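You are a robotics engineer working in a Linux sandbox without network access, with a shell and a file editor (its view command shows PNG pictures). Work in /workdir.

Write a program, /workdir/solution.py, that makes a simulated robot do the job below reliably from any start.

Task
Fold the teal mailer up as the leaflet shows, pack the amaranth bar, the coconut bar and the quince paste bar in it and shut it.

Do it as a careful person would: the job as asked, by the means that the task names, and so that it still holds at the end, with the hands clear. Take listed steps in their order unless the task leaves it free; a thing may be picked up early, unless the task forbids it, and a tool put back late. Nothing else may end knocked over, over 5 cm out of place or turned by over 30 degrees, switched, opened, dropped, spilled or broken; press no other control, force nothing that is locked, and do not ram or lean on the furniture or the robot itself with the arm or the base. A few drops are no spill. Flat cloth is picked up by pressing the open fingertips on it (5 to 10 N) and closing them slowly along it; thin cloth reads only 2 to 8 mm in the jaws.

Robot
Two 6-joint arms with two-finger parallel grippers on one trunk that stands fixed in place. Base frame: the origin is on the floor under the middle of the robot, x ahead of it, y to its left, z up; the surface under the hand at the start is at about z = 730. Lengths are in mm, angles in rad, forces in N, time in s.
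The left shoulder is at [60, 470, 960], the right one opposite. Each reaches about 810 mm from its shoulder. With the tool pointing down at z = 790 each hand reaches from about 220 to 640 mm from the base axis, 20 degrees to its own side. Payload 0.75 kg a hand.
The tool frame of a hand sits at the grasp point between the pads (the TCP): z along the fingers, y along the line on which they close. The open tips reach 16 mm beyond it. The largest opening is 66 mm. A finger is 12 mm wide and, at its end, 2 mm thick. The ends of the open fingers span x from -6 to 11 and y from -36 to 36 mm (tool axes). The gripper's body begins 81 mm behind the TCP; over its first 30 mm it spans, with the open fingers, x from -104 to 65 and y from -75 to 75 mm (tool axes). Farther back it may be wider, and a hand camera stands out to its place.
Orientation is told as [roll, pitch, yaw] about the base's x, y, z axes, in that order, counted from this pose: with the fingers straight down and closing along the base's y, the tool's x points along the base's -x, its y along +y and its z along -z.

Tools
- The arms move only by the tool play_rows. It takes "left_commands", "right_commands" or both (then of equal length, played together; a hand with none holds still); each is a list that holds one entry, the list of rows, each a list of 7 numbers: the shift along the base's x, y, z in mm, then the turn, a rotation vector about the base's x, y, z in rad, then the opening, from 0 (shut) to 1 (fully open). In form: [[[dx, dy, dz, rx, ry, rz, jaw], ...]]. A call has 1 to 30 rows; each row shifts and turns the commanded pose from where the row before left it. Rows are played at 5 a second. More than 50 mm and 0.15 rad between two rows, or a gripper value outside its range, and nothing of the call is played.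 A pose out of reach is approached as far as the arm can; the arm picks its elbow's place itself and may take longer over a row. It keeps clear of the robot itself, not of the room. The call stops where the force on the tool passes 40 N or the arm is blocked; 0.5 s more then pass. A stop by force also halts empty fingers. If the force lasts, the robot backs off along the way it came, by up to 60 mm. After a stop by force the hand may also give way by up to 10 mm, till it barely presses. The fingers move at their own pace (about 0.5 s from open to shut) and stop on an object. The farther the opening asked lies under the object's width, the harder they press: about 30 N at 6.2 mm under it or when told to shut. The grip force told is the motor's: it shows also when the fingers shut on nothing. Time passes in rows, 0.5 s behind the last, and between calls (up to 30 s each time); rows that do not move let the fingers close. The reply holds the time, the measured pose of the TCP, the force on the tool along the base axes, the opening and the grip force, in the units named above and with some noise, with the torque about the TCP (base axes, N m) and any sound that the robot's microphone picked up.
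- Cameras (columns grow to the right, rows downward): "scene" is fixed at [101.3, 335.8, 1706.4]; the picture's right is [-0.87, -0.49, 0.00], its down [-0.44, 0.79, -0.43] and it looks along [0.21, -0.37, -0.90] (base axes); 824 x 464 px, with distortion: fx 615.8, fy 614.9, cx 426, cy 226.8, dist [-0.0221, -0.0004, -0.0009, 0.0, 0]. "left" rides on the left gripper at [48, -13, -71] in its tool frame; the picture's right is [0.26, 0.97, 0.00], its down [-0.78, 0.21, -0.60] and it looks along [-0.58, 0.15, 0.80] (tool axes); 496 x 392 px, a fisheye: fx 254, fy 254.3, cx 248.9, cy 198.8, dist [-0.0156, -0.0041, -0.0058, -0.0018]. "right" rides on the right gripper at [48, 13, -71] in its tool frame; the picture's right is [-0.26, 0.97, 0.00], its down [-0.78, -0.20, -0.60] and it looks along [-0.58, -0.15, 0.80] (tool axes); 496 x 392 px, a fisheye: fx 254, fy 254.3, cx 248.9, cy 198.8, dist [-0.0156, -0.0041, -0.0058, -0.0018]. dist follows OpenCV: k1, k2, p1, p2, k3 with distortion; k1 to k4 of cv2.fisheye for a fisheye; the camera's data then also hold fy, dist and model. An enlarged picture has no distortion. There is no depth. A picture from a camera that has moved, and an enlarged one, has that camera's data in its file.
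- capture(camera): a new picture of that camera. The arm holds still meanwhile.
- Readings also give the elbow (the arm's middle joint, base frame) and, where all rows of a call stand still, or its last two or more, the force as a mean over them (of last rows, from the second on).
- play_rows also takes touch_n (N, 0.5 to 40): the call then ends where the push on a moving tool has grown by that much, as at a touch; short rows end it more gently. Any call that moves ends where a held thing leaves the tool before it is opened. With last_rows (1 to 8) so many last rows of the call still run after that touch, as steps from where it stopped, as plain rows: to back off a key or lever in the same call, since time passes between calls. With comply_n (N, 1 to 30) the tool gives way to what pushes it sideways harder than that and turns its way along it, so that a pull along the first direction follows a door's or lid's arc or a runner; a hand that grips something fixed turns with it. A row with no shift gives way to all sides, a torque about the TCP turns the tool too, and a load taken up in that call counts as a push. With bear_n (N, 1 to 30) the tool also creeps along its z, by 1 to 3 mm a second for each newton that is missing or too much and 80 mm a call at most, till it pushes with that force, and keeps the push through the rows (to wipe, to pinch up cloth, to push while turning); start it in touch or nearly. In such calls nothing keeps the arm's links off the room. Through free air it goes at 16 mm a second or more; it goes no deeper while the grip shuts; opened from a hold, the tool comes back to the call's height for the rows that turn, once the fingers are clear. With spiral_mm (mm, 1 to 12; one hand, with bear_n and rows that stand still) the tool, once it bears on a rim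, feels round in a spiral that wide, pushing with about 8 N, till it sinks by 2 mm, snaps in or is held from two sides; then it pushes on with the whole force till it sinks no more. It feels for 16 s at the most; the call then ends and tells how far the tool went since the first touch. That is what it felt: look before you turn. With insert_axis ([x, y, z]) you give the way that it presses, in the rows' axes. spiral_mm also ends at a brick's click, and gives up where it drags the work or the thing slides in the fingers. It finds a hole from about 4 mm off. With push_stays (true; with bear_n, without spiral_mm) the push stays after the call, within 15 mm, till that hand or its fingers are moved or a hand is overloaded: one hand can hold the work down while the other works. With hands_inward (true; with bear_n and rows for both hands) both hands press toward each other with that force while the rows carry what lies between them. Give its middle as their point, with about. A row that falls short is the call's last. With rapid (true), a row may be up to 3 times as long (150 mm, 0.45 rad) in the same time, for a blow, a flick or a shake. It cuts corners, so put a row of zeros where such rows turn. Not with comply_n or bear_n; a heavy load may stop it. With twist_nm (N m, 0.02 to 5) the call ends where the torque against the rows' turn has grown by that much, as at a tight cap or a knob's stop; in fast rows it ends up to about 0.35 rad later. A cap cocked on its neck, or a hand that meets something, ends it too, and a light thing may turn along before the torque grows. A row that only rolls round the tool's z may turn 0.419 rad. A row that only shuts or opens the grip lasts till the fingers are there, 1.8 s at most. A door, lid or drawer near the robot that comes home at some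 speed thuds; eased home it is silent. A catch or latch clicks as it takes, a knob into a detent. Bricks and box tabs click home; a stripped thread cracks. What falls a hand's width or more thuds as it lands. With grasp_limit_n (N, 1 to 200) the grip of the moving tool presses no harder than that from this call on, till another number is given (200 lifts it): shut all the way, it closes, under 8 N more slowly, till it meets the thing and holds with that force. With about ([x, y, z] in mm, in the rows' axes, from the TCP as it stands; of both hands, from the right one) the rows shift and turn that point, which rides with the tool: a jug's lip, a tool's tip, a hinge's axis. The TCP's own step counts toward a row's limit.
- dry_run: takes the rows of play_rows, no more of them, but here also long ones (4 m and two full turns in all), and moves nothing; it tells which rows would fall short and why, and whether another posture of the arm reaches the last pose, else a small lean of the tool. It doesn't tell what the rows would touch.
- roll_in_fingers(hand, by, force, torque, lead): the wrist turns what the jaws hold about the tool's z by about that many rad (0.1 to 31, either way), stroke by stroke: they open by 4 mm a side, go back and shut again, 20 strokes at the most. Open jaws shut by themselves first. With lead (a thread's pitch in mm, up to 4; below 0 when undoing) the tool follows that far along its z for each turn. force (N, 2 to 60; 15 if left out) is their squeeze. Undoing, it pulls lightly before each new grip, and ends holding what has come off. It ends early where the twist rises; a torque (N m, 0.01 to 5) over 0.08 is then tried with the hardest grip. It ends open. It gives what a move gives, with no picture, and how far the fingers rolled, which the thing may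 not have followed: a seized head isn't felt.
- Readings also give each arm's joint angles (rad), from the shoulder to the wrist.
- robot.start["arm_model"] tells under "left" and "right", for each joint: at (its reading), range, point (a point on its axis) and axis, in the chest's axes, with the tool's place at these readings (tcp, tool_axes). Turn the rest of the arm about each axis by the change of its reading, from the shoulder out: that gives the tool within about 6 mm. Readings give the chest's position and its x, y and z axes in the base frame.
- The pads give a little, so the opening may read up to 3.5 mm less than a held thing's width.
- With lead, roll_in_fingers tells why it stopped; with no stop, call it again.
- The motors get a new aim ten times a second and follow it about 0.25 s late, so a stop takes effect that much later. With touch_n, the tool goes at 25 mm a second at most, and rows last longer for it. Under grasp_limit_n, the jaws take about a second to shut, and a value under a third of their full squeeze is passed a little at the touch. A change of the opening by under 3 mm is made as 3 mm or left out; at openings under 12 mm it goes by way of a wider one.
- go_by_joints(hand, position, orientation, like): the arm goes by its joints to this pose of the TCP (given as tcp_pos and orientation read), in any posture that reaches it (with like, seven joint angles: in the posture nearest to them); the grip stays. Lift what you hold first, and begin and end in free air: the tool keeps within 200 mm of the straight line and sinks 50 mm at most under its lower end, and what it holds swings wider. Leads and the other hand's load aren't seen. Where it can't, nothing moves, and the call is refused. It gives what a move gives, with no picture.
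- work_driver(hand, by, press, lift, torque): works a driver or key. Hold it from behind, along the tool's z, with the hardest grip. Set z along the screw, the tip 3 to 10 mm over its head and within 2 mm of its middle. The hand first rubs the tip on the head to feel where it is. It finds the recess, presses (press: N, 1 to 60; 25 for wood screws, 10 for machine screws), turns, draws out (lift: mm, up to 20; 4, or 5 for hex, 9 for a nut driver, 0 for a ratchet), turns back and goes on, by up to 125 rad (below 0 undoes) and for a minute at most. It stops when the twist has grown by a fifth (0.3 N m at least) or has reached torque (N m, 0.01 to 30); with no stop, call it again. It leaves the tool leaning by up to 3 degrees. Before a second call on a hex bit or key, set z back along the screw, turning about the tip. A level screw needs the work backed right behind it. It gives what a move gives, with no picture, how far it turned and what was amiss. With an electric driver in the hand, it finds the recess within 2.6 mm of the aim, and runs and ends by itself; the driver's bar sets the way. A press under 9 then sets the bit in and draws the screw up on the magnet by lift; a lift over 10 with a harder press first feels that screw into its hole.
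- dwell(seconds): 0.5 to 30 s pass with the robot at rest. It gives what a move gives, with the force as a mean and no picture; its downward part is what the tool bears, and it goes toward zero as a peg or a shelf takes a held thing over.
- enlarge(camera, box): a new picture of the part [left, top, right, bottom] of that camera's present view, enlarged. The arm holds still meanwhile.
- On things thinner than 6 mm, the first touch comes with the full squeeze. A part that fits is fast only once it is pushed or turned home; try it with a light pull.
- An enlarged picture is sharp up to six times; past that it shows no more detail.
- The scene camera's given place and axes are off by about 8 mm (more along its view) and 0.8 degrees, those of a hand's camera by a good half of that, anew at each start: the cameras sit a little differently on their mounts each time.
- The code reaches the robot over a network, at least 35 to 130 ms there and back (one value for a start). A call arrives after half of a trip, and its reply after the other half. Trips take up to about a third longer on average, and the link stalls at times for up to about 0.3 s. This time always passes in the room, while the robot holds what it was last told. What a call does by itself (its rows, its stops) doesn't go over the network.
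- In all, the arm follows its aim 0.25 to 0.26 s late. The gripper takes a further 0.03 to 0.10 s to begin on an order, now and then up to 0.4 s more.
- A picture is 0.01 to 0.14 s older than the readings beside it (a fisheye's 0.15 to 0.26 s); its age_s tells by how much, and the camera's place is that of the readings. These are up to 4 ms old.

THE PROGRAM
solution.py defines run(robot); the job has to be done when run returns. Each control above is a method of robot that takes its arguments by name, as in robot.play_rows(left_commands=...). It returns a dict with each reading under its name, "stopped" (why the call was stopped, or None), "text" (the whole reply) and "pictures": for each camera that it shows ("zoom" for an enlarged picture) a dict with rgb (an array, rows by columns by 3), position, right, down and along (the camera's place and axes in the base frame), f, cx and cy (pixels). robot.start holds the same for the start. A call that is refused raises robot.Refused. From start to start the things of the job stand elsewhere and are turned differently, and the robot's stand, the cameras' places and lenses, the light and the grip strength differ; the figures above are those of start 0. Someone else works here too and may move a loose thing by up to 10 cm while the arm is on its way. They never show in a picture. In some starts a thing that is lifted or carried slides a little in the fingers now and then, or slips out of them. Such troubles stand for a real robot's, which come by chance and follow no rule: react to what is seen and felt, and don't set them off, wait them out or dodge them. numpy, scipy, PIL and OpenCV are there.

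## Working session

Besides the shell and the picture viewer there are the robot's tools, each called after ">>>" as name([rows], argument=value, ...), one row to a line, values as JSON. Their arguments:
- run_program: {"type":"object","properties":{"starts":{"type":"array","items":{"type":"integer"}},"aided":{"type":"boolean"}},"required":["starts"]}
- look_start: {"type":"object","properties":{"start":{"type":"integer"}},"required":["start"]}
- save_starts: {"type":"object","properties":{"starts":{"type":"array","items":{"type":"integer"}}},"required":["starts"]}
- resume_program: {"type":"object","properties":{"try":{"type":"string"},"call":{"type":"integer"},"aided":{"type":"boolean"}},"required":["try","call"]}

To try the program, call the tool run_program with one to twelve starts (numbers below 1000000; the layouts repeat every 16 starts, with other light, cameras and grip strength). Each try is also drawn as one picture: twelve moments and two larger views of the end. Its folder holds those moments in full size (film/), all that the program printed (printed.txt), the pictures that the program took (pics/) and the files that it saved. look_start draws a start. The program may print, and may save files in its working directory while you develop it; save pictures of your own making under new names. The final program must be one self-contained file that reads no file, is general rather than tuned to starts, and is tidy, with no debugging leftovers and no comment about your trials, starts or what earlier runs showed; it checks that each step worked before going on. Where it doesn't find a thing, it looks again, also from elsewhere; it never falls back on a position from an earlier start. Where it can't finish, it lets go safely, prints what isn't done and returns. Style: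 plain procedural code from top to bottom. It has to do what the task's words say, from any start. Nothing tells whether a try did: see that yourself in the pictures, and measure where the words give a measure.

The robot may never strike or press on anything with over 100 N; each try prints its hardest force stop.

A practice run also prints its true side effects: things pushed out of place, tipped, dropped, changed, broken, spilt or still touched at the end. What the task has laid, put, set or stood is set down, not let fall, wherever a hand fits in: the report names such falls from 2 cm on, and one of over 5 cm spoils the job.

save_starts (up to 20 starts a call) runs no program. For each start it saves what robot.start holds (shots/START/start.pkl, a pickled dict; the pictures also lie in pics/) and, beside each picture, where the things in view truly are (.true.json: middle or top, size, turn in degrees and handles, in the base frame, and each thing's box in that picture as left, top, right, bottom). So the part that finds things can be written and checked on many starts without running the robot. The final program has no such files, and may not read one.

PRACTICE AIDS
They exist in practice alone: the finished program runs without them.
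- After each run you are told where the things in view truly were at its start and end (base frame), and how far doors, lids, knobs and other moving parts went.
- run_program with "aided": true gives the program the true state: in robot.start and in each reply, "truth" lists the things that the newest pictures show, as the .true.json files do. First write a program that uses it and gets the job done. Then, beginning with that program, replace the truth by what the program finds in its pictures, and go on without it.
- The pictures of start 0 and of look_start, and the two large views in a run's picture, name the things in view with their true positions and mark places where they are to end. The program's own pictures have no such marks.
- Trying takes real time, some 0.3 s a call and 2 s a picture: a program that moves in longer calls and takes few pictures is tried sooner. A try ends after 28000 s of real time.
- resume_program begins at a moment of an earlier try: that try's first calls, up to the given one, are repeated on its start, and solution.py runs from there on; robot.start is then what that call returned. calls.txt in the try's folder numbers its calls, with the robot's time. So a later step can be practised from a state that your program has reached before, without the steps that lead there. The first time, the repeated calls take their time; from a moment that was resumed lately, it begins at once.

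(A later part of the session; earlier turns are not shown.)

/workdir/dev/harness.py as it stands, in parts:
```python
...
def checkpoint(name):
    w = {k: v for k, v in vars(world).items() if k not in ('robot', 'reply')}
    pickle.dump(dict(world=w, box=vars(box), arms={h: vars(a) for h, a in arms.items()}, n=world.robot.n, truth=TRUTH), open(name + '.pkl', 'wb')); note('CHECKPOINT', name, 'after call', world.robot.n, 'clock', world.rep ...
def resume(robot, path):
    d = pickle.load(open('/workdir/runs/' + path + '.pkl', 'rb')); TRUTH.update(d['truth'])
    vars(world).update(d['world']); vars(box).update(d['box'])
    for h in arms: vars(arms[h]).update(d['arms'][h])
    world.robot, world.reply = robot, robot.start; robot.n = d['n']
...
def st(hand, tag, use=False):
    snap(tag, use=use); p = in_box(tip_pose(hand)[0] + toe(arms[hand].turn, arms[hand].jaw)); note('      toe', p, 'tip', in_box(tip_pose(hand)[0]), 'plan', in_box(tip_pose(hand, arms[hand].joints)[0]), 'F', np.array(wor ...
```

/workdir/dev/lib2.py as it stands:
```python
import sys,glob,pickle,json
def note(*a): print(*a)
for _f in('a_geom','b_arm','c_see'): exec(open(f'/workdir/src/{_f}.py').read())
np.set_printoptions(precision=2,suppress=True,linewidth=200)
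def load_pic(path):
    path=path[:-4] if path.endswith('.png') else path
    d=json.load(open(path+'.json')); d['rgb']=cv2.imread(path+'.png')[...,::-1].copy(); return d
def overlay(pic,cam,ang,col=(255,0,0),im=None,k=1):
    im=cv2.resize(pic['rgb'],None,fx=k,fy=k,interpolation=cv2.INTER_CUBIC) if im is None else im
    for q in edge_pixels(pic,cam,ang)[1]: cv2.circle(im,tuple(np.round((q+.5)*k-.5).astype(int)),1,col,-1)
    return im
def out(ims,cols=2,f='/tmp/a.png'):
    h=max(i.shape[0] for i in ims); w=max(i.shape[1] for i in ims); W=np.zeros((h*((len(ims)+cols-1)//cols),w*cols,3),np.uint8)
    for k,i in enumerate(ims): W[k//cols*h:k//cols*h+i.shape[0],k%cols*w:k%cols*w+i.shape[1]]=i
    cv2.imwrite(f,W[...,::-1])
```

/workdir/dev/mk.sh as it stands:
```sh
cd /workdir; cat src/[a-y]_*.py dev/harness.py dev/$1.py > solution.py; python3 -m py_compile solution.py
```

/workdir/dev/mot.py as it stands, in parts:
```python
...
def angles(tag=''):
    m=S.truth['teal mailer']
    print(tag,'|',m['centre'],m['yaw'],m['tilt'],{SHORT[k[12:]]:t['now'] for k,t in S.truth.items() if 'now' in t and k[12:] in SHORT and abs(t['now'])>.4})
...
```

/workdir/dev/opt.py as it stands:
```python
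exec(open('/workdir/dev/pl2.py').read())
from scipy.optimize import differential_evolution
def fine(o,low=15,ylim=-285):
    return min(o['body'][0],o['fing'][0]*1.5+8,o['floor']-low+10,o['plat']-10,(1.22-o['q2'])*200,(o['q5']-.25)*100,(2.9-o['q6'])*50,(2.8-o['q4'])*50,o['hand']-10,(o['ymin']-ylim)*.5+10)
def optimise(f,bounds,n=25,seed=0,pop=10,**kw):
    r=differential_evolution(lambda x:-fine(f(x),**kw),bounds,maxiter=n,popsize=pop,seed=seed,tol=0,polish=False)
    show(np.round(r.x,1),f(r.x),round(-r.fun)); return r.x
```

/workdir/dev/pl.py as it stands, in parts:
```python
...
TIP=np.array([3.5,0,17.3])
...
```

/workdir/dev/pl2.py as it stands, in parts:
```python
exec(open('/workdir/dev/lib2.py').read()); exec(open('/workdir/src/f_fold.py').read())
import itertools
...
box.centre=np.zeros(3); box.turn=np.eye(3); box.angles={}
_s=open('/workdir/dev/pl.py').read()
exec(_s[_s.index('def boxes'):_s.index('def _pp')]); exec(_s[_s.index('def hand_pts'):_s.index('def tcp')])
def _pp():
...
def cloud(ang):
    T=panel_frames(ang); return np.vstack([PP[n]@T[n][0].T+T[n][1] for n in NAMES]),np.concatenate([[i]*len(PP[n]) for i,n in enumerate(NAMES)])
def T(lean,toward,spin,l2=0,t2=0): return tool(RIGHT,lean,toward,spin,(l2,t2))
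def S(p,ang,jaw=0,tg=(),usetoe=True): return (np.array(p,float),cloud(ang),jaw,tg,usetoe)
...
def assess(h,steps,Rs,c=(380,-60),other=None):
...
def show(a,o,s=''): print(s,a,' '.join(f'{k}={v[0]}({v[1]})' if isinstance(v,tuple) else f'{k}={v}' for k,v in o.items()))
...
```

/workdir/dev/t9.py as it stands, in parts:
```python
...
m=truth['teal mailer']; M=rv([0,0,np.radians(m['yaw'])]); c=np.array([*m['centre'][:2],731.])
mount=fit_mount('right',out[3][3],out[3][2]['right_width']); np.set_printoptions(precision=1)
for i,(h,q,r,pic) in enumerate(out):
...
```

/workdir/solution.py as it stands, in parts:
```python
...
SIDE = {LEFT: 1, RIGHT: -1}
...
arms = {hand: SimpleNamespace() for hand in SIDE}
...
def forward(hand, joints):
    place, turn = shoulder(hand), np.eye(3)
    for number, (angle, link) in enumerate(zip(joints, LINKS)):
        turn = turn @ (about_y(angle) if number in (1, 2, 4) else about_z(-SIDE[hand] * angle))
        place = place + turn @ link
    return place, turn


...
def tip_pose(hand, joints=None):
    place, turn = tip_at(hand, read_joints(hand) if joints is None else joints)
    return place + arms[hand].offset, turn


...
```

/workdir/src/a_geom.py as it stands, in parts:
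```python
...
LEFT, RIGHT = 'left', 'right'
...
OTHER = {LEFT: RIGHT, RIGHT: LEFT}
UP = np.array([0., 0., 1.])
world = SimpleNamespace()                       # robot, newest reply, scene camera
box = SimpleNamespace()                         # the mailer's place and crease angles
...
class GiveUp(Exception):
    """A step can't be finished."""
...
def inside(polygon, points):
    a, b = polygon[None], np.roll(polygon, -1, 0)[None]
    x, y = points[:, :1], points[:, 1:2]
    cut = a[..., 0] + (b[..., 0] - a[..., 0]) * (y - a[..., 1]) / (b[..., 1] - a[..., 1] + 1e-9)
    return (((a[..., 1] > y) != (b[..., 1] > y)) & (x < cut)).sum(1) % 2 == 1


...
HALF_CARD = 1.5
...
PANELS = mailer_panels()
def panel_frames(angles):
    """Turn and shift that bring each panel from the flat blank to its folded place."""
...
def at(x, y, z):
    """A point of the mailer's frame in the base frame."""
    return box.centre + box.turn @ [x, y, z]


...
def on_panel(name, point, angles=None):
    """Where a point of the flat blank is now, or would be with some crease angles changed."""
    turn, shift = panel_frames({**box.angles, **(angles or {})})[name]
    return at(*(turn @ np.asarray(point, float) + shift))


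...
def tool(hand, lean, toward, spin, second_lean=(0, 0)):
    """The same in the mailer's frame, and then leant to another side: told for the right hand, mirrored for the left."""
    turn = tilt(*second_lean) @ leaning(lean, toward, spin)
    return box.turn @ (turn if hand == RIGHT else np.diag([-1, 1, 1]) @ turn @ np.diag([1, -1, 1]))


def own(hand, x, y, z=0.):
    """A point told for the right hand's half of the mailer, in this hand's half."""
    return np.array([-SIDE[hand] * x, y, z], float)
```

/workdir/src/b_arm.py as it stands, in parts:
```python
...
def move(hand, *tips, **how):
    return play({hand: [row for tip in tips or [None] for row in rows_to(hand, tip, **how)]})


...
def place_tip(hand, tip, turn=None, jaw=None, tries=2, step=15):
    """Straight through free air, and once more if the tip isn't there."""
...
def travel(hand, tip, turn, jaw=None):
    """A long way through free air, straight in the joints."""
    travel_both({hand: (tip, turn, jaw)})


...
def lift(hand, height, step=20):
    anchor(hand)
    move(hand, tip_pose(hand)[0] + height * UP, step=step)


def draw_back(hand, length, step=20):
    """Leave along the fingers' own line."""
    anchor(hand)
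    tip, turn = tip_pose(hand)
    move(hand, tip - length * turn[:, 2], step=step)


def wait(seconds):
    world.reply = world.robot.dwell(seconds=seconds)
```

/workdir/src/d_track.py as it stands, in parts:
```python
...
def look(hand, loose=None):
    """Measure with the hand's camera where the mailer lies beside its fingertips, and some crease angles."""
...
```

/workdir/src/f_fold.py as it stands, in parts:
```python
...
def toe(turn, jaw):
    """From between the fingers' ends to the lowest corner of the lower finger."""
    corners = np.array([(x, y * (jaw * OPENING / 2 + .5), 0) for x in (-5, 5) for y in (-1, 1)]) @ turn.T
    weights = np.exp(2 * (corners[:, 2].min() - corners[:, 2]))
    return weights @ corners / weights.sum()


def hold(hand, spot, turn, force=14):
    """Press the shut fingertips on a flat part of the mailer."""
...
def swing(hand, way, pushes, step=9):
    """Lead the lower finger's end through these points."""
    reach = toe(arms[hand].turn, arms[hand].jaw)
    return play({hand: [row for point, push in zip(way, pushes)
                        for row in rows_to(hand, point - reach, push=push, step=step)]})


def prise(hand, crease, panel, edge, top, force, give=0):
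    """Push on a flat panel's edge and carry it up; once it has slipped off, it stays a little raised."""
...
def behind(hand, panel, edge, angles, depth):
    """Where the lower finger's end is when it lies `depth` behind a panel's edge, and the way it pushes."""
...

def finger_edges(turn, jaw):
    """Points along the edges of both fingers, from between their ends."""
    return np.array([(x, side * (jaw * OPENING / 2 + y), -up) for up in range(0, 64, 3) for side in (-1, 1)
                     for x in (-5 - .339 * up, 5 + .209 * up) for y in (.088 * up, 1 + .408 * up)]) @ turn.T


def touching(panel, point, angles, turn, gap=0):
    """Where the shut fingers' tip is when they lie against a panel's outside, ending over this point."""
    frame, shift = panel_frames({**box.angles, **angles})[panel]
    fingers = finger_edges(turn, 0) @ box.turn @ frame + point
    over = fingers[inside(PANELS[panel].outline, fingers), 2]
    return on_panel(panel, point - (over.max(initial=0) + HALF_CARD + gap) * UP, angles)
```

```bash
cd /workdir; cat > dev/p9.py <<'E'
exec(open('/workdir/dev/opt.py').read())
base={'tuck':104,'front':82,'back':84,'lid':9}
C=(378,-55)
b2={**base,'right back ear':85,'right front ear':85,'left back ear':85,'left front ear':85}
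Hp=(LEFT,(-80,-15,25),T(0,0,90,10,-90),.15)
def fh(x):
    return assess(RIGHT,[S((x[3],x[4],1.5),b2,0,('floor',))],T(*x[:3]),c=C,other=Hp)
for sp in ((-200,-60),(-60,60),(60,180)): optimise(fh,[(5,40),(-100,20),sp,(15,55),(-25,20)],n=15)
H=(LEFT,(-38,-10,1.5),T(17,245,0),0)
def stroke(n,E,b):
    CL={e:cloud({**b,n:e}) for e,_ in E}
    def f(x):
        l,t,s=x; R=T(l,t,s)
        return assess(RIGHT,[(touching(n,np.array([79.9+38,(51.5+z)*(1 if 'back' in n else -1),0]),{**b,n:e},R),CL[e],0,(n,),False) for e,z in E],R,c=C,other=H)
    return f
E=((0,12),(40,14),(90,26),(120,33),(152,35))
fb=stroke('right back ear',E,base); ff=stroke('right front ear',E,{**base,'right back ear':88})
for x in ((44,-20,-48),(44,-28,-45)):
    show(x,fb(x)); show(x,ff(x))
optimise(fb,[(20,50),(-50,20),(-90,0)],n=8,ylim=-300); optimise(ff,[(20,50),(-50,20),(-90,0)],n=8,ylim=-300)
E
python3 dev/p9.py; python3 - <<'E'
import pickle
d=pickle.load(open('/workdir/shots/15/start.pkl','rb'))
print([j['range'] for j in d['arm_model']['right']['joints']] if 'joints' in d['arm_model']['right'] else d['arm_model']['right'])
E
```

```text
4 [  27.  -96. -156.   52.   18.] body=4(rail/front@0) fing=-2(right front ear@0) floor=50 plat=66 q5=0.64 q2=0.7 q6=2.7 q4=0.7 hand=15 deep=0 ymin=-135 ymax=-87
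6 [ 17. -19.  60.  48.   5.] body=7(wrist/tuck@0) fing=-1(right front ear@0) floor=65 plat=70 q5=0.47 q2=0.64 q6=2.0 q4=0.3 hand=20 deep=0 ymin=-138 ymax=-92
8 [ 21. -70. 142.  47.   5.] body=8(motor/tuck@0) fing=3(front@0) floor=65 plat=67 q5=0.44 q2=0.65 q6=2.7 q4=0.5 hand=21 deep=0 ymin=-132 ymax=-81
 (44, -20, -48) body=-1(rail/right wing@4) fing=0(right wing@4) floor=36 plat=97 q5=0.4 q2=0.65 q6=2.0 q4=2.0 hand=45 deep=-1 ymin=-286 ymax=-101
 (44, -20, -48) body=30(housing/lid@4) fing=4(front@4) floor=36 plat=40 q5=0.4 q2=0.51 q6=2.5 q4=2.4 hand=45 deep=-1 ymin=-286 ymax=-104
 (44, -28, -45) body=1(rail/right wing@4) fing=7(right wing@4) floor=33 plat=78 q5=0.32 q2=0.63 q6=2.4 q4=2.3 hand=37 deep=-5 ymin=-284 ymax=-101
 (44, -28, -45) body=38(housing/tuck@4) fing=2(front@4) floor=33 plat=29 q5=0.36 q2=0.5 q6=2.7 q4=2.7 hand=45 deep=0 ymin=-284 ymax=-105
9 [ 46. -30. -57.] body=10(housing/right wing@4) fing=10(right wing@4) floor=32 plat=77 q5=0.34 q2=0.64 q6=2.3 q4=2.4 hand=38 deep=-1 ymin=-288 ymax=-102
17 [ 43. -10. -50.] body=17(housing/right wing@3) fing=6(front@4) floor=34 plat=54 q5=0.47 q2=0.52 q6=2.1 q4=2.1 hand=45 deep=-1 ymin=-286 ymax=-102
{'at': [1.09467, 0.55449, 0.0, 0.81699, 0.00052, 1.78303, 1.09083], 'range': [[-3.05433, 3.05433], [-1.81514, 1.22173], [0.0, 0.0], [0.03491, 3.10669], [-3.05433, 3.05433], [-1.8326, 2.19911], [-3.05433, 3.05433]], 'point': [[60.0, -470.0, -48.1], [60.0, -470.0, 0.0], [60.0, -470.0, 0.0], [155.6, -284.6, 223.7], [245.4, -110.4, 263.3], [290.3, -23.3, 283.1], [289.7, -24.4, 178.4]], 'axis': [[0.0, 0.0, 1.0], [-0.8888, 0.4583, 0.0], [0.0, 0.0, 0.0], [-0.8888, 0.4583, 0.0], [0.4492, 0.8712, 0.198], [-0.8888, 0.4582, 0.0005], [-0.0063, -0.0112, -0.9999]], 'slides': [False, False, False, False, False, False, False], 'tcp': [289.2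, -25.5, 83.4], 'tool_axes': [[-1.0, -0.0031, 0.0056], [-0.0032, 0.9999, -0.0112], [-0.0056, -0.0112, -0.9999]]}
```

```bash
cd /workdir; python3 - <<'E'
s=open('src/f_fold.py').read()
s=s[:s.index('def finger_edges')]+'''def touching(panel, point, angles, turn, gap=0, fingers=(-1, 1)):
    """Where a finger's end is, or both shut, when it lies against a panel's outside and ends over this point."""
    edges = np.array([(x, side * y, -up) for up in range(0, 64, 3) for side in fingers
                      for x in (-5 - .339 * up, 5 + .209 * up) for y in (.088 * up, 1 + .408 * up)])
    edges = edges @ turn.T @ box.turn @ panel_frames({**box.angles, **angles})[panel][0] + point
    over = edges[inside(PANELS[panel].outline, edges), 2]
    return on_panel(panel, point - (over.max(initial=0) + HALF_CARD + gap) * UP, angles)
'''
open('src/f_fold.py','w').write(s)
s=open('dev/harness.py').read()
s+='''
def guard():
    m = TRUTH['teal mailer']; d = np.linalg.norm(np.array(m['centre'][:2]) - world.__dict__.setdefault('home', np.array(m['centre'][:2])))
    if d > 12 or abs(m['yaw'] + 90) > 6: raise GiveUp('box moved')
'''
open('dev/harness.py','w').write(s)
E
cat > dev/f8.py <<'E'

def fold_ear(hand, end, seconds=15):
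    name, turn = f'{hand} {end} ear', tool(hand, 45, -27, -54) if end == 'back' else tool(hand, 43, -10, -50)
    def place(e, gap=0):
        return touching(name, own(hand, 118, (51.5 + np.interp(e, [30, 110], [12, 34])) * (1 if end == 'back' else -1)), {name: e}, turn, gap)
    first = box.angles.get(name, 0)
    travel(hand, place(first, 8) - 70 * turn[:, 2], turn, 0); look(hand)
    place_tip(hand, place(first, 8), tries=1)
    move(hand, *[place(e) for e in np.linspace(first, 70, 4)], step=9); st(hand, name); guard()
    move(hand, *[place(e) for e in np.linspace(90, 155, 4)], step=9); st(hand, name)
    wait(seconds)
    move(hand, *[place(e, 3) for e in (130, 105, 80)], step=12); draw_back(hand, 70); st(hand, name + ' off', True); guard()
def body(robot):
    resume(robot, '032_start15/c6')
    for hand in (RIGHT, LEFT):
        hold(OTHER[hand], (40, -8), tool(OTHER[hand], 18, -55, 180), 16)
        fold_ear(hand, 'back'); fold_ear(hand, 'front')
        if hand == RIGHT: draw_back(OTHER[hand], 95)
    checkpoint('c7')
E
sh dev/mk.sh f8
```

```text
(no output)
```

>>> resume_program(try="032_start15", call=156, aided=true)

```text
start 15: the program ran to its end; ended at 459 s after 54 calls; force stops 0; side effects: gift box is still touched; picture: runs/033_start15/film.png
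truly, at the start (base frame, mm): teal mailer middle [295.0, -44.0, 731.0], turned -120.0 degrees; amaranth bar middle [446.0, 205.0, 738.0], turned -85.0 degrees; teal mailer inside top [299.0, -46.0, 733.0], turned -120.0 degrees; coconut bar middle [249.0, 225.0, 738.0], turned -98.0 degrees; quince paste bar middle [563.0, 185.0, 738.0], turned 134.0 degrees; teal mailer front wall middle [225.0, -5.0, 731.0], turned to 0.0 degrees (shut 90.0, open 0.0); teal mailer back wall middle [366.0, -85.0, 731.0], turned to -0.0 degrees (shut 90.0, open 0.0); teal mailer left outer wall middle [351.0, 54.0, 731.0], turned to -0.0 degrees (shut 90.0, open 0.0); teal mailer left inner wall middle [383.0, 110.0, 731.0], turned to -0.0 degrees (shut 90.0, open 0.0); teal mailer left front ear middle [277.0, 84.0, 731.0], turned to -0.0 degrees (shut 90.0, open 0.0); teal mailer right outer wall middle [239.0, -143.0, 731.0], turned to -0.0 degrees (shut 90.0, open 0.0); teal mailer left back ear middle [415.0, 5.0, 731.0], turned to 0.0 degrees (shut 90.0, open 0.0); teal mailer right front ear middle [175.0, -94.0, 731.0], turned to -0.0 degrees (shut 90.0, open 0.0); teal mailer left wall top middle [368.0, 82.0, 731.0], turned to -0.0 degrees (shut 90.0, open 0.0); teal mailer right back ear middle [314.0, -173.0, 731.0], turned to 0.0 degrees (shut 90.0, open 0.0); teal mailer right wall top middle [223.0, -171.0, 731.0], turned to -0.0 degrees (shut 90.0, open 0.0)
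truly, at the end (base frame, mm): teal mailer middle [370.0, -48.0, 731.0], turned -90.0 degrees; amaranth bar middle [446.0, 205.0, 738.0], turned -85.0 degrees; teal mailer inside top [374.0, -48.0, 733.0], turned -90.0 degrees; coconut bar middle [249.0, 225.0, 738.0], turned -98.0 degrees; quince paste bar middle [563.0, 185.0, 738.0], turned 134.0 degrees; teal mailer right front ear middle [330.0, -135.0, 765.0], turned to 73.3 degrees (shut 90.0, open 0.0); teal mailer right back ear middle [414.0, -128.0, 767.0], turned to 89.4 degrees (shut 90.0, open 0.0); teal mailer right outer wall middle [371.0, -161.0, 732.0], turned to 0.0 degrees (shut 90.0, open 0.0); teal mailer front wall middle [308.0, -49.0, 759.0], turned to 70.1 degrees (shut 90.0, open 0.0); teal mailer back wall middle [434.0, -48.0, 758.0], turned to 64.6 degrees (shut 90.0, open 0.0); teal mailer left front ear middle [329.0, 31.0, 766.0], turned to 90.9 degrees (shut 90.0, open 0.0); teal mailer right wall top middle [371.0, -194.0, 732.0], turned to -0.0 degrees (shut 90.0, open 0.0); teal mailer left wall top middle [369.0, 98.0, 732.0], turned to 0.3 degrees (shut 90.0, open 0.0); teal mailer left inner wall middle [369.0, 129.0, 732.0], turned to 0.0 degrees (shut 90.0, open 0.0); teal mailer left outer wall middle [369.0, 65.0, 732.0], turned to 0.0 degrees (shut 90.0, open 0.0); teal mailer left back ear middle [413.0, 30.0, 767.0], turned to 94.1 degrees (shut 90.0, open 0.0)
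truly, parts that move: teal mailer front wall turns from 90 (shut) to 0 (open) degrees: 0 at the start, 0 to 82.2 on the way, 70.1 at the end; teal mailer back wall turns from 90 (shut) to 0 (open) degrees: -0 at the start, -0 to 90.8 on the way, 64.6 at the end; teal mailer left outer wall turns from 90 (shut) to 0 (open) degrees: -0 at the start, -0 to -0 on the way, 0 at the end; teal mailer left inner wall turns from 90 (shut) to 0 (open) degrees: -0 at the start, -0 to -0 on the way, 0 at the end; teal mailer left front ear turns from 90 (shut) to 0 (open) degrees: -0 at the start, -0.7 to 152.1 on the way, 90.9 at the end; teal mailer right outer wall turns from 90 (shut) to 0 (open) degrees: -0 at the start, -0 to -0 on the way, 0 at the end; teal mailer left back ear turns from 90 (shut) to 0 (open) degrees: 0 at the start, -10 to 157.2 on the way, 94.1 at the end; teal mailer right front ear turns from 90 (shut) to 0 (open) degrees: -0 at the start, -0.7 to 141.6 on the way, 73.3 at the end
```

```bash
cd /workdir; cat $(ls -d runs/* | tail -1)/log.txt | cut -c1-250 | sed 's/| est.*| true/|/'
```

```text
   hold l tip [-38.5  -9.    1.4] plan [-35.4  -8.    2.4] F [ 7.3  5.7 16.5] w 0.0
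look right 47 [0.5 0.7 0.6] moved [ 1.1 -1.7  2. ] offset [0.4 0.1 0.5]
[165 t=333] right back ear (86) | [375.0, -52.0] -90.0 0 tuck=118 lid=8 front=81 back=82 RBear=63
      toe [99.8 19.3 23.3] tip [97.9 22.7 26.5] plan [96.3 20.7 26.4] F [-0.7  4.7 -4.7] w 0.0
[167 t=336] right back ear (77) | [374.0, -52.0] -90.0 0 tuck=118 lid=8 front=81 back=69 RBear=148
      toe [50.3 31.9 30.3] tip [48.4 35.3 33.5] plan [47.2 37.3 35.9] F [ 3.2 -3.2  1.4] w 0.0
[171 t=355] right back ear off (170) | [374.0, -52.0] -90.0 0 tuck=118 lid=8 front=81 back=69 RBear=90
      toe [139.4  -8.   76.5] tip [137.5  -4.7  79.7] plan [136.7  -5.3  78.4] F [-2.6  2.6 -2.7] w 0.0
look right 189 [0.4 0.5 0.6] moved [ 0.2  0.4 -3. ] offset [0.4 0.1 2.4]
[176 t=361] right front ear (156) | [374.0, -52.0] -90.0 0 tuck=118 lid=8 front=82 back=69 RFear=69 RBear=90
      toe [101.  -26.7  24.6] tip [ 98.6 -23.2  27.3] plan [ 97.7 -22.2  28.2] F [ 1.5 -0.7 -3.6] w 0.0
[178 t=364] right front ear (155) | [374.0, -52.0] -90.0 0 tuck=118 lid=8 front=75 back=69 RFear=141 RBear=90
      toe [ 52.9 -35.5  33.8] tip [ 50.5 -32.   36.5] plan [ 49.1 -33.3  37.4] F [ 2.3 -1.8  3.1] w 0.0
[182 t=383] right front ear off (195) | [374.0, -51.0] -90.0 0 tuck=118 lid=8 front=74 back=69 RFear=84 RBear=90
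      toe [143.7 -33.9  78.6] tip [141.3 -30.4  81.3] plan [141.8 -30.   82.2] F [-2.5  2.5 -3.5] w 0.0
   hold r tip [37.8 -9.5  2. ] plan [35.4 -8.   2.4] F [-4.4  4.2 17.8] w 0.0
look left 97 [0.5 0.4 0.6] moved [5.  4.2 1.3] offset [0. 0. 0.]
[193 t=409] left back ear (96) | [370.0, -48.0] -90.0 0 LBear=64 tuck=104 lid=8 front=73 back=76 RFear=73 RBear=90
      toe [-100.9   25.8   29.5] tip [-99.   29.2  32.7] plan [-98.1  27.8  34. ] F [-1.7  0.1 -4.1] w 0.0
[195 t=412] left back ear (84) | [370.0, -48.0] -90.0 0 LBear=154 tuck=104 lid=8 front=73 back=64 RFear=73 RBear=90
      toe [-47.8  40.9  34.6] tip [-45.9  44.3  37.8] plan [-47.1  44.9  39. ] F [-4.  -2.6  2.7] w 0.0
[199 t=431] left back ear off (170) | [370.0, -48.0] -90.0 0 LBear=94 tuck=104 lid=8 front=73 back=64 RFear=73 RBear=90
      toe [-138.8    0.6   83.2] tip [-136.9    3.9   86.4] plan [-137.1    3.8   86.8] F [ 3.2  2.9 -3. ] w 0.0
look left 137 [0.4 0.6 0.7] moved [ 1.4  0.1 -1. ] offset [0.  0.  1.3]
[204 t=437] left front ear (135) | [370.0, -48.0] -90.0 0 LFear=69 LBear=94 tuck=104 lid=8 front=79 back=64 RFear=73 RBear=90
      toe [-101.9  -29.2   28.2] tip [-99.6 -25.6  30.9] plan [-99.6 -25.5  31.7] F [-1.7  0.2 -2.9] w 0.0
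[206 t=440] left front ear (149) | [370.0, -48.0] -90.0 0 LFear=151 LBear=94 tuck=104 lid=8 front=71 back=65 RFear=73 RBear=90
      toe [-50.4 -42.8  35. ] tip [-48.1 -39.3  37.7] plan [-47.7 -40.4  38.8] F [-4.  -1.7  3.1] w 0.0
[210 t=459] left front ear off (179) | [370.0, -48.0] -90.0 0 LFear=91 LBear=94 tuck=104 lid=8 front=70 back=65 RFear=73 RBear=89
      toe [-143.7  -39.7   80.9] tip [-141.4  -36.2   83.6] plan [-141.5  -34.    85.1] F [ 3.2  3.4 -3.3] w 0.0
CHECKPOINT c7 after call 210 clock 459.0
```

```bash
cd /workdir; cat > dev/f9.py <<'E'

def sweep(hand, crease, panel, spot, turn, top, back_to):
    first = box.angles.get(crease, 0)
    def place(e, gap=0): return touching(panel, spot, {crease: e}, turn, gap)
    travel(hand, place(first, 8) - 60 * turn[:, 2], turn, 0); look(hand)
    place_tip(hand, place(first, 8), tries=1)
    move(hand, *[place(e) for e in np.linspace(first, top, 4)], step=9)
    move(hand, place(back_to, 3), step=12); draw_back(hand, 60); st(hand, crease + ' off', True); guard()
def rolled(hand, outer, roll):
    top = min(roll / 2 + max(0, roll - 20) / 2, 92)
    return {hand + ' outer': outer, hand + ' top': top, hand + ' inner': roll - top}
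def side(hand):
    inner, y = hand + ' inner', -15
    turn = tool(hand, 14, 0, 90, (10, -90)); edge = own(hand, 205.6, y, -1.5); out = box.turn @ own(hand, 1, 0)
    travel(hand, at(*own(hand, 200, y, 70)), turn, .6); look(hand)
    prise(hand, hand + ' outer', inner, edge, 30, 5, 1); st(hand, 'prised', True); guard()
    a0 = box.angles[hand + ' outer']
    move(hand, behind(hand, inner, edge, {}, 12)[0] + 14 * out - toe(turn, .6), step=14)
    for part in ([(a, min(16, a - a0)) for a in np.linspace(a0, 45, 5)], [(60, 16), (75, 16), (90, 16)], [(90, 35), (90, 55), (90, 75)]):
        W = [behind(hand, inner, edge, rolled(hand, *p), 12) for p in part]
        swing(hand, [w[0] for w in W], [1.5 * w[1] for w in W], 12); st(hand, 'up'); guard()
    wait(5)
    W = [behind(hand, inner, edge + (0, 0, -3), rolled(hand, *p), 12) for p in ((90, 45), (70, 35), (48, 30))]
    swing(hand, [w[0] for w in W], [0 * UP] * 3, 16); lift(hand, 40); st(hand, 'up off', True); guard()
    checkpoint('c8')
def body(robot):
    resume(robot, '033_start15/c7')
    sweep(LEFT, 'front', 'front', own(LEFT, 55, -94), tool(LEFT, 43, -10, -50), 92, 78)
    travel(LEFT, at(*own(LEFT, 150, 30, 200)), tool(LEFT, 25, 0, 0, (15, 90)))
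    sweep(LEFT, 'back', 'lid', own(LEFT, 30, 195), tool(LEFT, 25, 0, 0, (15, 90)), 94, 78)
    travel(LEFT, at(*own(LEFT, 190, 0, 170)), tool(LEFT, 14, 0, 90, (10, -90)))
    side(LEFT)
E
sh dev/mk.sh f9
```

```text
(no output)
```

>>> resume_program(try="033_start15", call=210, aided=true)

```text
start 15: the program ran to its end; ended at 469 s after 8 calls; force stops 0; side effects: gift box is still touched; picture: runs/034_start15/film.png
truly, at the start (base frame, mm): teal mailer middle [295.0, -44.0, 731.0], turned -120.0 degrees; amaranth bar middle [446.0, 205.0, 738.0], turned -85.0 degrees; teal mailer inside top [299.0, -46.0, 733.0], turned -120.0 degrees; coconut bar middle [249.0, 225.0, 738.0], turned -98.0 degrees; quince paste bar middle [563.0, 185.0, 738.0], turned 134.0 degrees; teal mailer front wall middle [225.0, -5.0, 731.0], turned to 0.0 degrees (shut 90.0, open 0.0); teal mailer back wall middle [366.0, -85.0, 731.0], turned to -0.0 degrees (shut 90.0, open 0.0); teal mailer left outer wall middle [351.0, 54.0, 731.0], turned to -0.0 degrees (shut 90.0, open 0.0); teal mailer left inner wall middle [383.0, 110.0, 731.0], turned to -0.0 degrees (shut 90.0, open 0.0); teal mailer left front ear middle [277.0, 84.0, 731.0], turned to -0.0 degrees (shut 90.0, open 0.0); teal mailer right outer wall middle [239.0, -143.0, 731.0], turned to -0.0 degrees (shut 90.0, open 0.0); teal mailer left back ear middle [415.0, 5.0, 731.0], turned to 0.0 degrees (shut 90.0, open 0.0); teal mailer right front ear middle [175.0, -94.0, 731.0], turned to -0.0 degrees (shut 90.0, open 0.0); teal mailer left wall top middle [368.0, 82.0, 731.0], turned to -0.0 degrees (shut 90.0, open 0.0); teal mailer right back ear middle [314.0, -173.0, 731.0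], turned to 0.0 degrees (shut 90.0, open 0.0); teal mailer right wall top middle [223.0, -171.0, 731.0], turned to -0.0 degrees (shut 90.0, open 0.0)
truly, at the end (base frame, mm): teal mailer middle [370.0, -48.0, 731.0], turned -90.0 degrees; amaranth bar middle [446.0, 205.0, 738.0], turned -85.0 degrees; teal mailer inside top [374.0, -48.0, 733.0], turned -90.0 degrees; coconut bar middle [249.0, 225.0, 738.0], turned -98.0 degrees; quince paste bar middle [563.0, 185.0, 738.0], turned 134.0 degrees; teal mailer right front ear middle [336.0, -137.0, 762.0], turned to 68.1 degrees (shut 90.0, open 0.0); teal mailer right back ear middle [414.0, -128.0, 767.0], turned to 89.4 degrees (shut 90.0, open 0.0); teal mailer front wall middle [315.0, -49.0, 760.0], turned to 82.6 degrees (shut 90.0, open 0.0); teal mailer right outer wall middle [371.0, -161.0, 732.0], turned to 0.0 degrees (shut 90.0, open 0.0); teal mailer back wall middle [434.0, -48.0, 758.0], turned to 64.6 degrees (shut 90.0, open 0.0); teal mailer right wall top middle [371.0, -194.0, 732.0], turned to -0.0 degrees (shut 90.0, open 0.0); teal mailer left front ear middle [337.0, 31.0, 762.0], turned to 90.9 degrees (shut 90.0, open 0.0); teal mailer right inner wall middle [371.0, -226.0, 732.0], turned to 0.0 degrees (shut 90.0, open 0.0); teal mailer left back ear middle [413.0, 30.0, 767.0], turned to 94.1 degrees (shut 90.0, open 0.0); teal mailer right lid wing middle [462.0, -141.0, 833.0], turned to 0.1 degrees (shut 90.0, open 0.0); teal mailer lid middle [462.0, -48.0, 832.0], turned to 7.7 degrees (shut 90.0, open 0.0)
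truly, parts that move: teal mailer front wall turns from 90 (shut) to 0 (open) degrees: 0 at the start, 0 to 87.3 on the way, 82.6 at the end; teal mailer back wall turns from 90 (shut) to 0 (open) degrees: -0 at the start, -0 to 83.8 on the way, 64.6 at the end; teal mailer left outer wall turns from 90 (shut) to 0 (open) degrees: -0 at the start, -0 to -0 on the way, -0 at the end; teal mailer left inner wall turns from 90 (shut) to 0 (open) degrees: -0 at the start, -0 to -0 on the way, 0 at the end; teal mailer left front ear turns from 90 (shut) to 0 (open) degrees: -0 at the start, -0.7 to 152.1 on the way, 90.9 at the end; teal mailer right outer wall turns from 90 (shut) to 0 (open) degrees: -0 at the start, -0 to -0 on the way, 0 at the end; teal mailer left back ear turns from 90 (shut) to 0 (open) degrees: 0 at the start, -1.1 to 157.2 on the way, 94.1 at the end; teal mailer right front ear turns from 90 (shut) to 0 (open) degrees: -0 at the start, -0.7 to 141.6 on the way, 68.1 at the end
```

```bash
cd /workdir; cat > dev/lg.sh <<'E'
cat $(ls -d /workdir/runs/${1:-}* | tail -1)/log.txt | cut -c1-290 | sed 's/| est.*| true/|/'; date
E
sh dev/lg.sh
```

```text
look left 114 [0.9 0.5 0.7] moved [ 1.3  0.5 -1. ] offset [0.  0.  0.4]
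[217 t=466] front off (167) | [370.0, -48.0] -90.0 0 RFear=68 RBear=89 front=83 back=65 LFear=91 LBear=94 tuck=104 lid=8
      toe [-98.2 -93.3  76.7] tip [-95.9 -89.8  79.4] plan [-97.1 -88.3  80.3] F [ 4.8  2.6 -3.7] w 0.0
Traceback (most recent call last):
  File "solution.py", line 966, in run
    try: body(Spy(robot))
         ~~~~^^^^^^^^^^^^
  File "solution.py", line 1007, in body
    sweep(LEFT, 'back', 'lid', own(LEFT, 30, 195), tool(LEFT, 25, 0, 0, (15, 90)), 94, 78)
    ~~~~~^^^^^^^^^^^^^^^^^^^^^^^^^^^^^^^^^^^^^^^^^^^^^^^^^^^^^^^^^^^^^^^^^^^^^^^^^^^^^^^^^
  File "solution.py", line 982, in sweep
    travel(hand, place(first, 8) - 60 * turn[:, 2], turn, 0); look(hand)
    ~~~~~~^^^^^^^^^^^^^^^^^^^^^^^^^^^^^^^^^^^^^^^^^^^^^^^^^^
  File "solution.py", line 367, in travel
    travel_both({hand: (tip, turn, jaw)})
    ~~~~~~~~~~~^^^^^^^^^^^^^^^^^^^^^^^^^^
  File "solution.py", line 371, in travel_both
    play({hand: rows_by_joints(hand, *goal) for hand, goal in goals.items()})
                ~~~~~~~~~~~~~~^^^^^^^^^^^^^
  File "solution.py", line 358, in rows_by_joints
    start, goal = arm.joints, joints_for(hand, tip, turn)
                              ~~~~~~~~~~^^^^^^^^^^^^^^^^^
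  File "solution.py", line 232, in joints_for
    raise GiveUp(f'a place is out of the {hand} arm\'s reach')
<run_path>.GiveUp: a place is out of the left arm's reach

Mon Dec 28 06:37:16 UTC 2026
```

```bash
cd /workdir; cat > dev/dry.py <<'E'
# offline walk through solution.py: reach, joint ranges and clearances (panels as in box.angles)
import os,sys,io,re
os.makedirs('/tmp/dry_start15',exist_ok=True); os.chdir('/tmp/dry_start15')
exec(open('/workdir/solution.py').read())
EXPECT=eval(sys.argv[1]) if len(sys.argv)>1 else {}
_s=open('/workdir/dev/pl.py').read(); _g={'np':np,'SIDE':SIDE}
exec(_s[_s.index('def boxes'):_s.index('def _pp')],_g); exec(_s[_s.index('def hand_pts'):_s.index('def tcp')],_g)
_s=open('/workdir/dev/pl2.py').read(); _g.update(PANELS=PANELS,inside=inside,panel_frames=panel_frames); exec(_s[_s.index('def _pp'):_s.index('def T(')],_g)
ROWS=[]; _row=row_to
def row_to(hand,joints,jaw,push):
    ROWS.append((hand,joints,jaw)); return _row(hand,joints,jaw,push)
def read_joints(h): return arms[h].joints
def read_pose(h): return forward(h,arms[h].joints)
def learn_leads(h): pass
def resync(h): pass
def play(rows,**o):
    P,L=_g['cloud'](box.angles); P=P@box.turn.T+box.centre
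    for h in rows:
        R=[r for r in ROWS if r[0]==h]; b=f=(99,''); hh=fl=pl=99
        for _,q,jaw in R:
            tip,T=tip_pose(h,q); p=tip-T@TIP; Q=(P-p)@T; d=_g['body_d'](h,Q)-1.5; i,j=np.unravel_index(d.argmin(),d.shape)
            b=min(b,(round(d.min()),_g['BN'][j]+'/'+_g['NAMES'][L[i]])); d=np.minimum(_g['fing_d'](Q,jaw*66,1),_g['fing_d'](Q,jaw*66,-1))-1.5
            f=min(f,(round(d.min()),_g['NAMES'][L[d.argmin()]])); H=_g['hand_pts'](h,jaw*66)@T.T+p; fl=min(fl,round(H[:-48,2].min()-730)); pl=min(pl,round(np.maximum(H[:,0]-182,H[:,2]-836).min()))
            o2=OTHER[h]; t2,T2=tip_pose(o2,arms[o2].joints); Q=(H-(t2-T2@TIP))@T2; w=arms[o2].jaw*66
            hh=min(hh,round(min(_g['body_d'](o2,Q).min(),_g['fing_d'](Q,w,1).min(),_g['fing_d'](Q,w,-1).min())))
        if not R: continue
        q=np.array([r[1] for r in R]); who='>'.join(fr.name for fr in traceback.extract_stack()[3:-1] if fr.name not in('travel_both','move','<listcomp>'))
        bad=b[0]<8 or hh<12 or pl<15 or fl<20 or q[:,4].min()<.28 or np.abs(q[:,[3,5]]).max()>2.75 or q[:,4].max()>2.1 or (f[0]<5 and ('travel' in who or 'lift' in who))
        if bad or '-v' in sys.argv: builtins.print(h[0],who,len(R),'body',b,'fing',f,'hand',hh,'low',fl,'plat',pl,'q2 %.2f q3 %.2f q5 %.2f q4 %.1f q6 %.1f'%(q[:,1].max(),q[:,2].min(),q[:,4].min(),np.abs(q[:,3]).max(),np.abs(q[:,5]).max()))
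    ROWS.clear(); return True
def look(*a,**k): return True
def wait(s): pass
def st(hand,tag,use=False):
    box.angles={**box.angles,**EXPECT.get(tag,{})}; builtins.print('--',tag)
def snap(tag='',use=True): st(None,tag)
def guard(): pass
def sb(*a): pass
def note(*a): pass
def checkpoint(n): pass
class Fake: start={'clock':0,'text':'','stopped':None,'left_width':9,'right_width':9}; Refused=Exception
body(Fake())
E
python3 - <<'E'
s=open('/workdir/dev/f9.py').read()
s=s.replace("tool(LEFT, 25, 0, 0, (15, 90))","tool(LEFT, 38, 0, 0, (12, 90))").replace("own(LEFT, 30, 195)","own(LEFT, 40, 195)").replace("150, 30, 200","170, 70, 190")
open('/workdir/dev/f9.py','w').write(s)
E
sh dev/mk.sh f9; python3 dev/dry.py "{'front off':{'front':83},'back off':{'back':84},'prised':{'left outer':6}}" -v
```

```text
Traceback (most recent call last):
  File "/workdir/dev/dry.py", line 8, in <module>
    _s=open('/workdir/dev/pl2.py').read(); _g.update(PANELS=PANELS,inside=inside,panel_frames=panel_frames); exec(_s[_s.index('def _pp'):_s.index('def T(')],_g)
                                                                                                             ~~~~^^^^^^^^^^^^^^^^^^^^^^^^^^^^^^^^^^^^^^^^^^^^^^^
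  File "<string>", line 1
    def _pp')]); exec(_s[_s.index('def hand_pts'):_s.index('def tcp')])
                                                                   ^
SyntaxError: unterminated string literal (detected at line 1)
```

```bash
cd /workdir; sed -i "s/exec(_s\[_s.index('def _pp'):_s.index('def T(')\],_g)/exec(_s[_s.index('def _pp():'):_s.index('def T(')],_g)/" dev/dry.py; python3 dev/dry.py "{'front off':{'front':83},'back off':{'back':84},'prised':{'left outer':6}}" -v
```

```text
l travel 4 body (99, '') fing (32, 'front') hand 99 low 98 plat 14 q2 0.39 q3 2.14 q5 0.33 q4 2.0 q6 1.6
l place_tip 4 body (56, 'rail/left inner') fing (5, 'front') hand 90 low 54 plat 15 q2 0.58 q3 2.00 q5 0.33 q4 2.2 q6 1.7
l  5 body (51, 'housing/tuck') fing (-6, 'front') hand 68 low 57 plat 26 q2 0.58 q3 1.93 q5 0.32 q4 2.1 q6 1.7
l  2 body (56, 'housing/tuck') fing (-5, 'front') hand 74 low 62 plat 33 q2 0.58 q3 1.95 q5 0.32 q4 2.0 q6 1.6
l draw_back 4 body (71, 'rail/left inner') fing (2, 'front') hand 86 low 73 plat 28 q2 0.53 q3 2.02 q5 0.33 q4 2.0 q6 1.6
-- front off
l  9 body (81, 'rail/left wing') fing (40, 'front') hand 68 low 99 plat 50 q2 0.47 q3 1.46 q5 0.43 q4 1.8 q6 1.4
l travel 6 body (99, '') fing (32, 'lid') hand 99 low 99 plat 99 q2 0.91 q3 0.73 q5 1.21 q4 0.8 q6 1.3
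l place_tip 5 body (41, 'cube/left wing') fing (5, 'lid') hand 99 low 99 plat 99 q2 1.03 q3 0.65 q5 1.27 q4 0.7 q6 1.0
l  13 body (42, 'cube/left wing') fing (-6, 'lid') hand 60 low 99 plat 99 q2 0.99 q3 0.73 q5 1.01 q4 0.8 q6 1.1
l  4 body (50, 'cube/left wing') fing (-4, 'tuck') hand 69 low 99 plat 99 q2 0.84 q3 0.98 q5 1.04 q4 0.8 q6 1.1
l draw_back 4 body (64, 'cube/left wing') fing (1, 'tuck') hand 99 low 99 plat 99 q2 0.81 q3 1.00 q5 1.16 q4 0.8 q6 1.1
-- back off
l  11 body (99, '') fing (35, 'left wing') hand 99 low 99 plat 99 q2 0.68 q3 1.10 q5 0.84 q4 0.7 q6 2.4
l travel 3 body (86, 'rail/left wing') fing (64, 'left inner') hand 99 low 99 plat 45 q2 0.34 q3 1.89 q5 0.51 q4 0.2 q6 2.4
l prise>toe_to_edge>place_tip 4 body (70, 'rail/left wing') fing (8, 'left inner') hand 99 low 77 plat 36 q2 0.51 q3 2.00 q5 0.37 q4 0.2 q6 2.5
l prise>toe_to_edge>touch_down 3 body (70, 'rail/left wing') fing (6, 'left inner') hand 99 low 69 plat 35 q2 0.53 q3 2.00 q5 0.35 q4 0.2 q6 2.5
l prise>toe_to_edge 3 body (68, 'rail/left wing') fing (-2, 'left inner') hand 99 low 69 plat 35 q2 0.54 q3 1.97 q5 0.35 q4 0.2 q6 2.5
l prise>swing 7 body (64, 'rail/tuck') fing (2, 'left inner') hand 99 low 75 plat 35 q2 0.53 q3 1.91 q5 0.37 q4 0.2 q6 2.4
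l prise 2 body (72, 'rail/tuck') fing (58, 'left inner') hand 99 low 99 plat 44 q2 0.40 q3 1.94 q5 0.52 q4 0.2 q6 2.4
-- prised
l  5 body (69, 'rail/left wing') fing (0, 'left inner') hand 99 low 72 plat 35 q2 0.52 q3 1.98 q5 0.35 q4 0.2 q6 2.5
l swing 12 body (55, 'rail/tuck') fing (-1, 'left inner') hand 99 low 72 plat 35 q2 0.54 q3 1.78 q5 0.36 q4 0.2 q6 2.5
-- up
l swing 9 body (52, 'cube/lid') fing (9, 'tuck') hand 29 low 99 plat 70 q2 0.58 q3 1.41 q5 0.69 q4 0.1 q6 2.3
-- up
l swing 6 body (14, 'cube/tuck') fing (1, 'tuck') hand -5 low 99 plat 56 q2 0.74 q3 1.25 q5 0.88 q4 0.0 q6 2.1
-- up
l swing 8 body (26, 'cube/tuck') fing (7, 'tuck') hand -2 low 99 plat 68 q2 0.70 q3 1.29 q5 0.71 q4 0.1 q6 2.2
l lift 3 body (74, 'rail/tuck') fing (37, 'tuck') hand 95 low 99 plat 87 q2 0.42 q3 1.67 q5 0.74 q4 0.1 q6 2.2
-- up off
```

```bash
cd /workdir; python3 - <<'E'
s=open('/workdir/dev/f9.py').read()
s=s.replace("tool(LEFT, 43, -10, -50)","tool(LEFT, 18, -60, 0)").replace("own(LEFT, 55, -94)","own(LEFT, 62, -97)").replace("[(90, 35), (90, 55), (90, 75)]","[(90, 30), (90, 45), (90, 58)]").replace("' inner', -15","' inner', -20")
open('/workdir/dev/f9.py','w').write(s)
E
sh dev/mk.sh f9; python3 dev/dry.py "{'front off':{'front':83},'back off':{'back':84},'prised':{'left outer':6}}"
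```

```text
l travel 15 body (94, 'housing/tuck') fing (37, 'front') hand 11 low 99 plat 36 q2 0.49 q3 1.66 q5 0.48 q4 1.5 q6 1.3
l place_tip 4 body (72, 'rail/front') fing (7, 'front') hand 6 low 99 plat 8 q2 0.64 q3 1.62 q5 0.69 q4 0.2 q6 0.2
l  4 body (59, 'rail/tuck') fing (-2, 'front') hand 5 low 99 plat 16 q2 0.65 q3 1.55 q5 0.70 q4 0.2 q6 0.2
l  2 body (68, 'rail/tuck') fing (-3, 'front') hand 5 low 99 plat 21 q2 0.64 q3 1.57 q5 0.70 q4 0.2 q6 0.2
l draw_back 4 body (82, 'rail/tuck') fing (1, 'front') hand 6 low 99 plat 18 q2 0.60 q3 1.61 q5 0.73 q4 0.2 q6 0.2
-- front off
-- back off
-- prised
-- up
-- up
l swing 5 body (28, 'cube/tuck') fing (13, 'tuck') hand -3 low 99 plat 69 q2 0.69 q3 1.29 q5 0.87 q4 0.0 q6 2.1
-- up
l swing 7 body (40, 'cube/tuck') fing (13, 'tuck') hand 8 low 99 plat 74 q2 0.64 q3 1.33 q5 0.70 q4 0.1 q6 2.2
-- up off
```

```bash
cd /workdir; cat > dev/p9.py <<'E'
exec(open('/workdir/dev/opt.py').read())
base={'tuck':104,'front':84,'back':84,'lid':8}
C=(375,-50)
b2={**base,'right back ear':90,'right front ear':90,'left back ear':88,'left front ear':88}
st=[S((0,0,0),b2,0,('floor',))]
P=[(LEFT,(-80,-18,25),T(0,0,90,10,-90),.15),(LEFT,(-28,-18,90),T(14,180,90,10,-90),.6),(LEFT,(-62,-18,55),T(5,180,90,10,-90),.8)]
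def fh(x):
    s=[(np.array([x[3],x[4],1.5]),)+st[0][1:]]
    O=[assess(RIGHT,s,T(*x[:3]),c=C,other=p) for p in P]; o=O[0]; o['hand']=min(k['hand'] for k in O); o['h']=[k['hand'] for k in O]; return o
for sp in ((-230,-130),(40,140),(-130,40)): optimise(fh,[(5,45),(-100,30),sp,(0,55),(-30,20)],n=16,pop=8)
E
python3 dev/p9.py
```

```text
4 [  24.  -13. -214.   31.  -15.] body=4(rail/right wing@0) fing=-3(right front ear@0) floor=58 plat=84 q5=0.38 q2=0.64 q6=2.5 q4=0.6 hand=17 deep=0 ymin=-133 ymax=-73 h=[17, 18, 17]
-1 [ 38. -29.  86.  48. -11.] body=14(rail/front@0) fing=-6(right front ear@0) floor=26 plat=28 q5=0.25 q2=0.6 q6=1.6 q4=2.5 hand=21 deep=0 ymin=-220 ymax=-97 h=[21, 21, 22]
-1 [ 41.   2. -92.  49.  -8.] body=-1(bracket/right wing@0) fing=-6(right front ear@0) floor=21 plat=124 q5=0.57 q2=0.68 q6=0.6 q4=1.4 hand=35 deep=0 ymin=-231 ymax=-98 h=[35, 35, 38]
```

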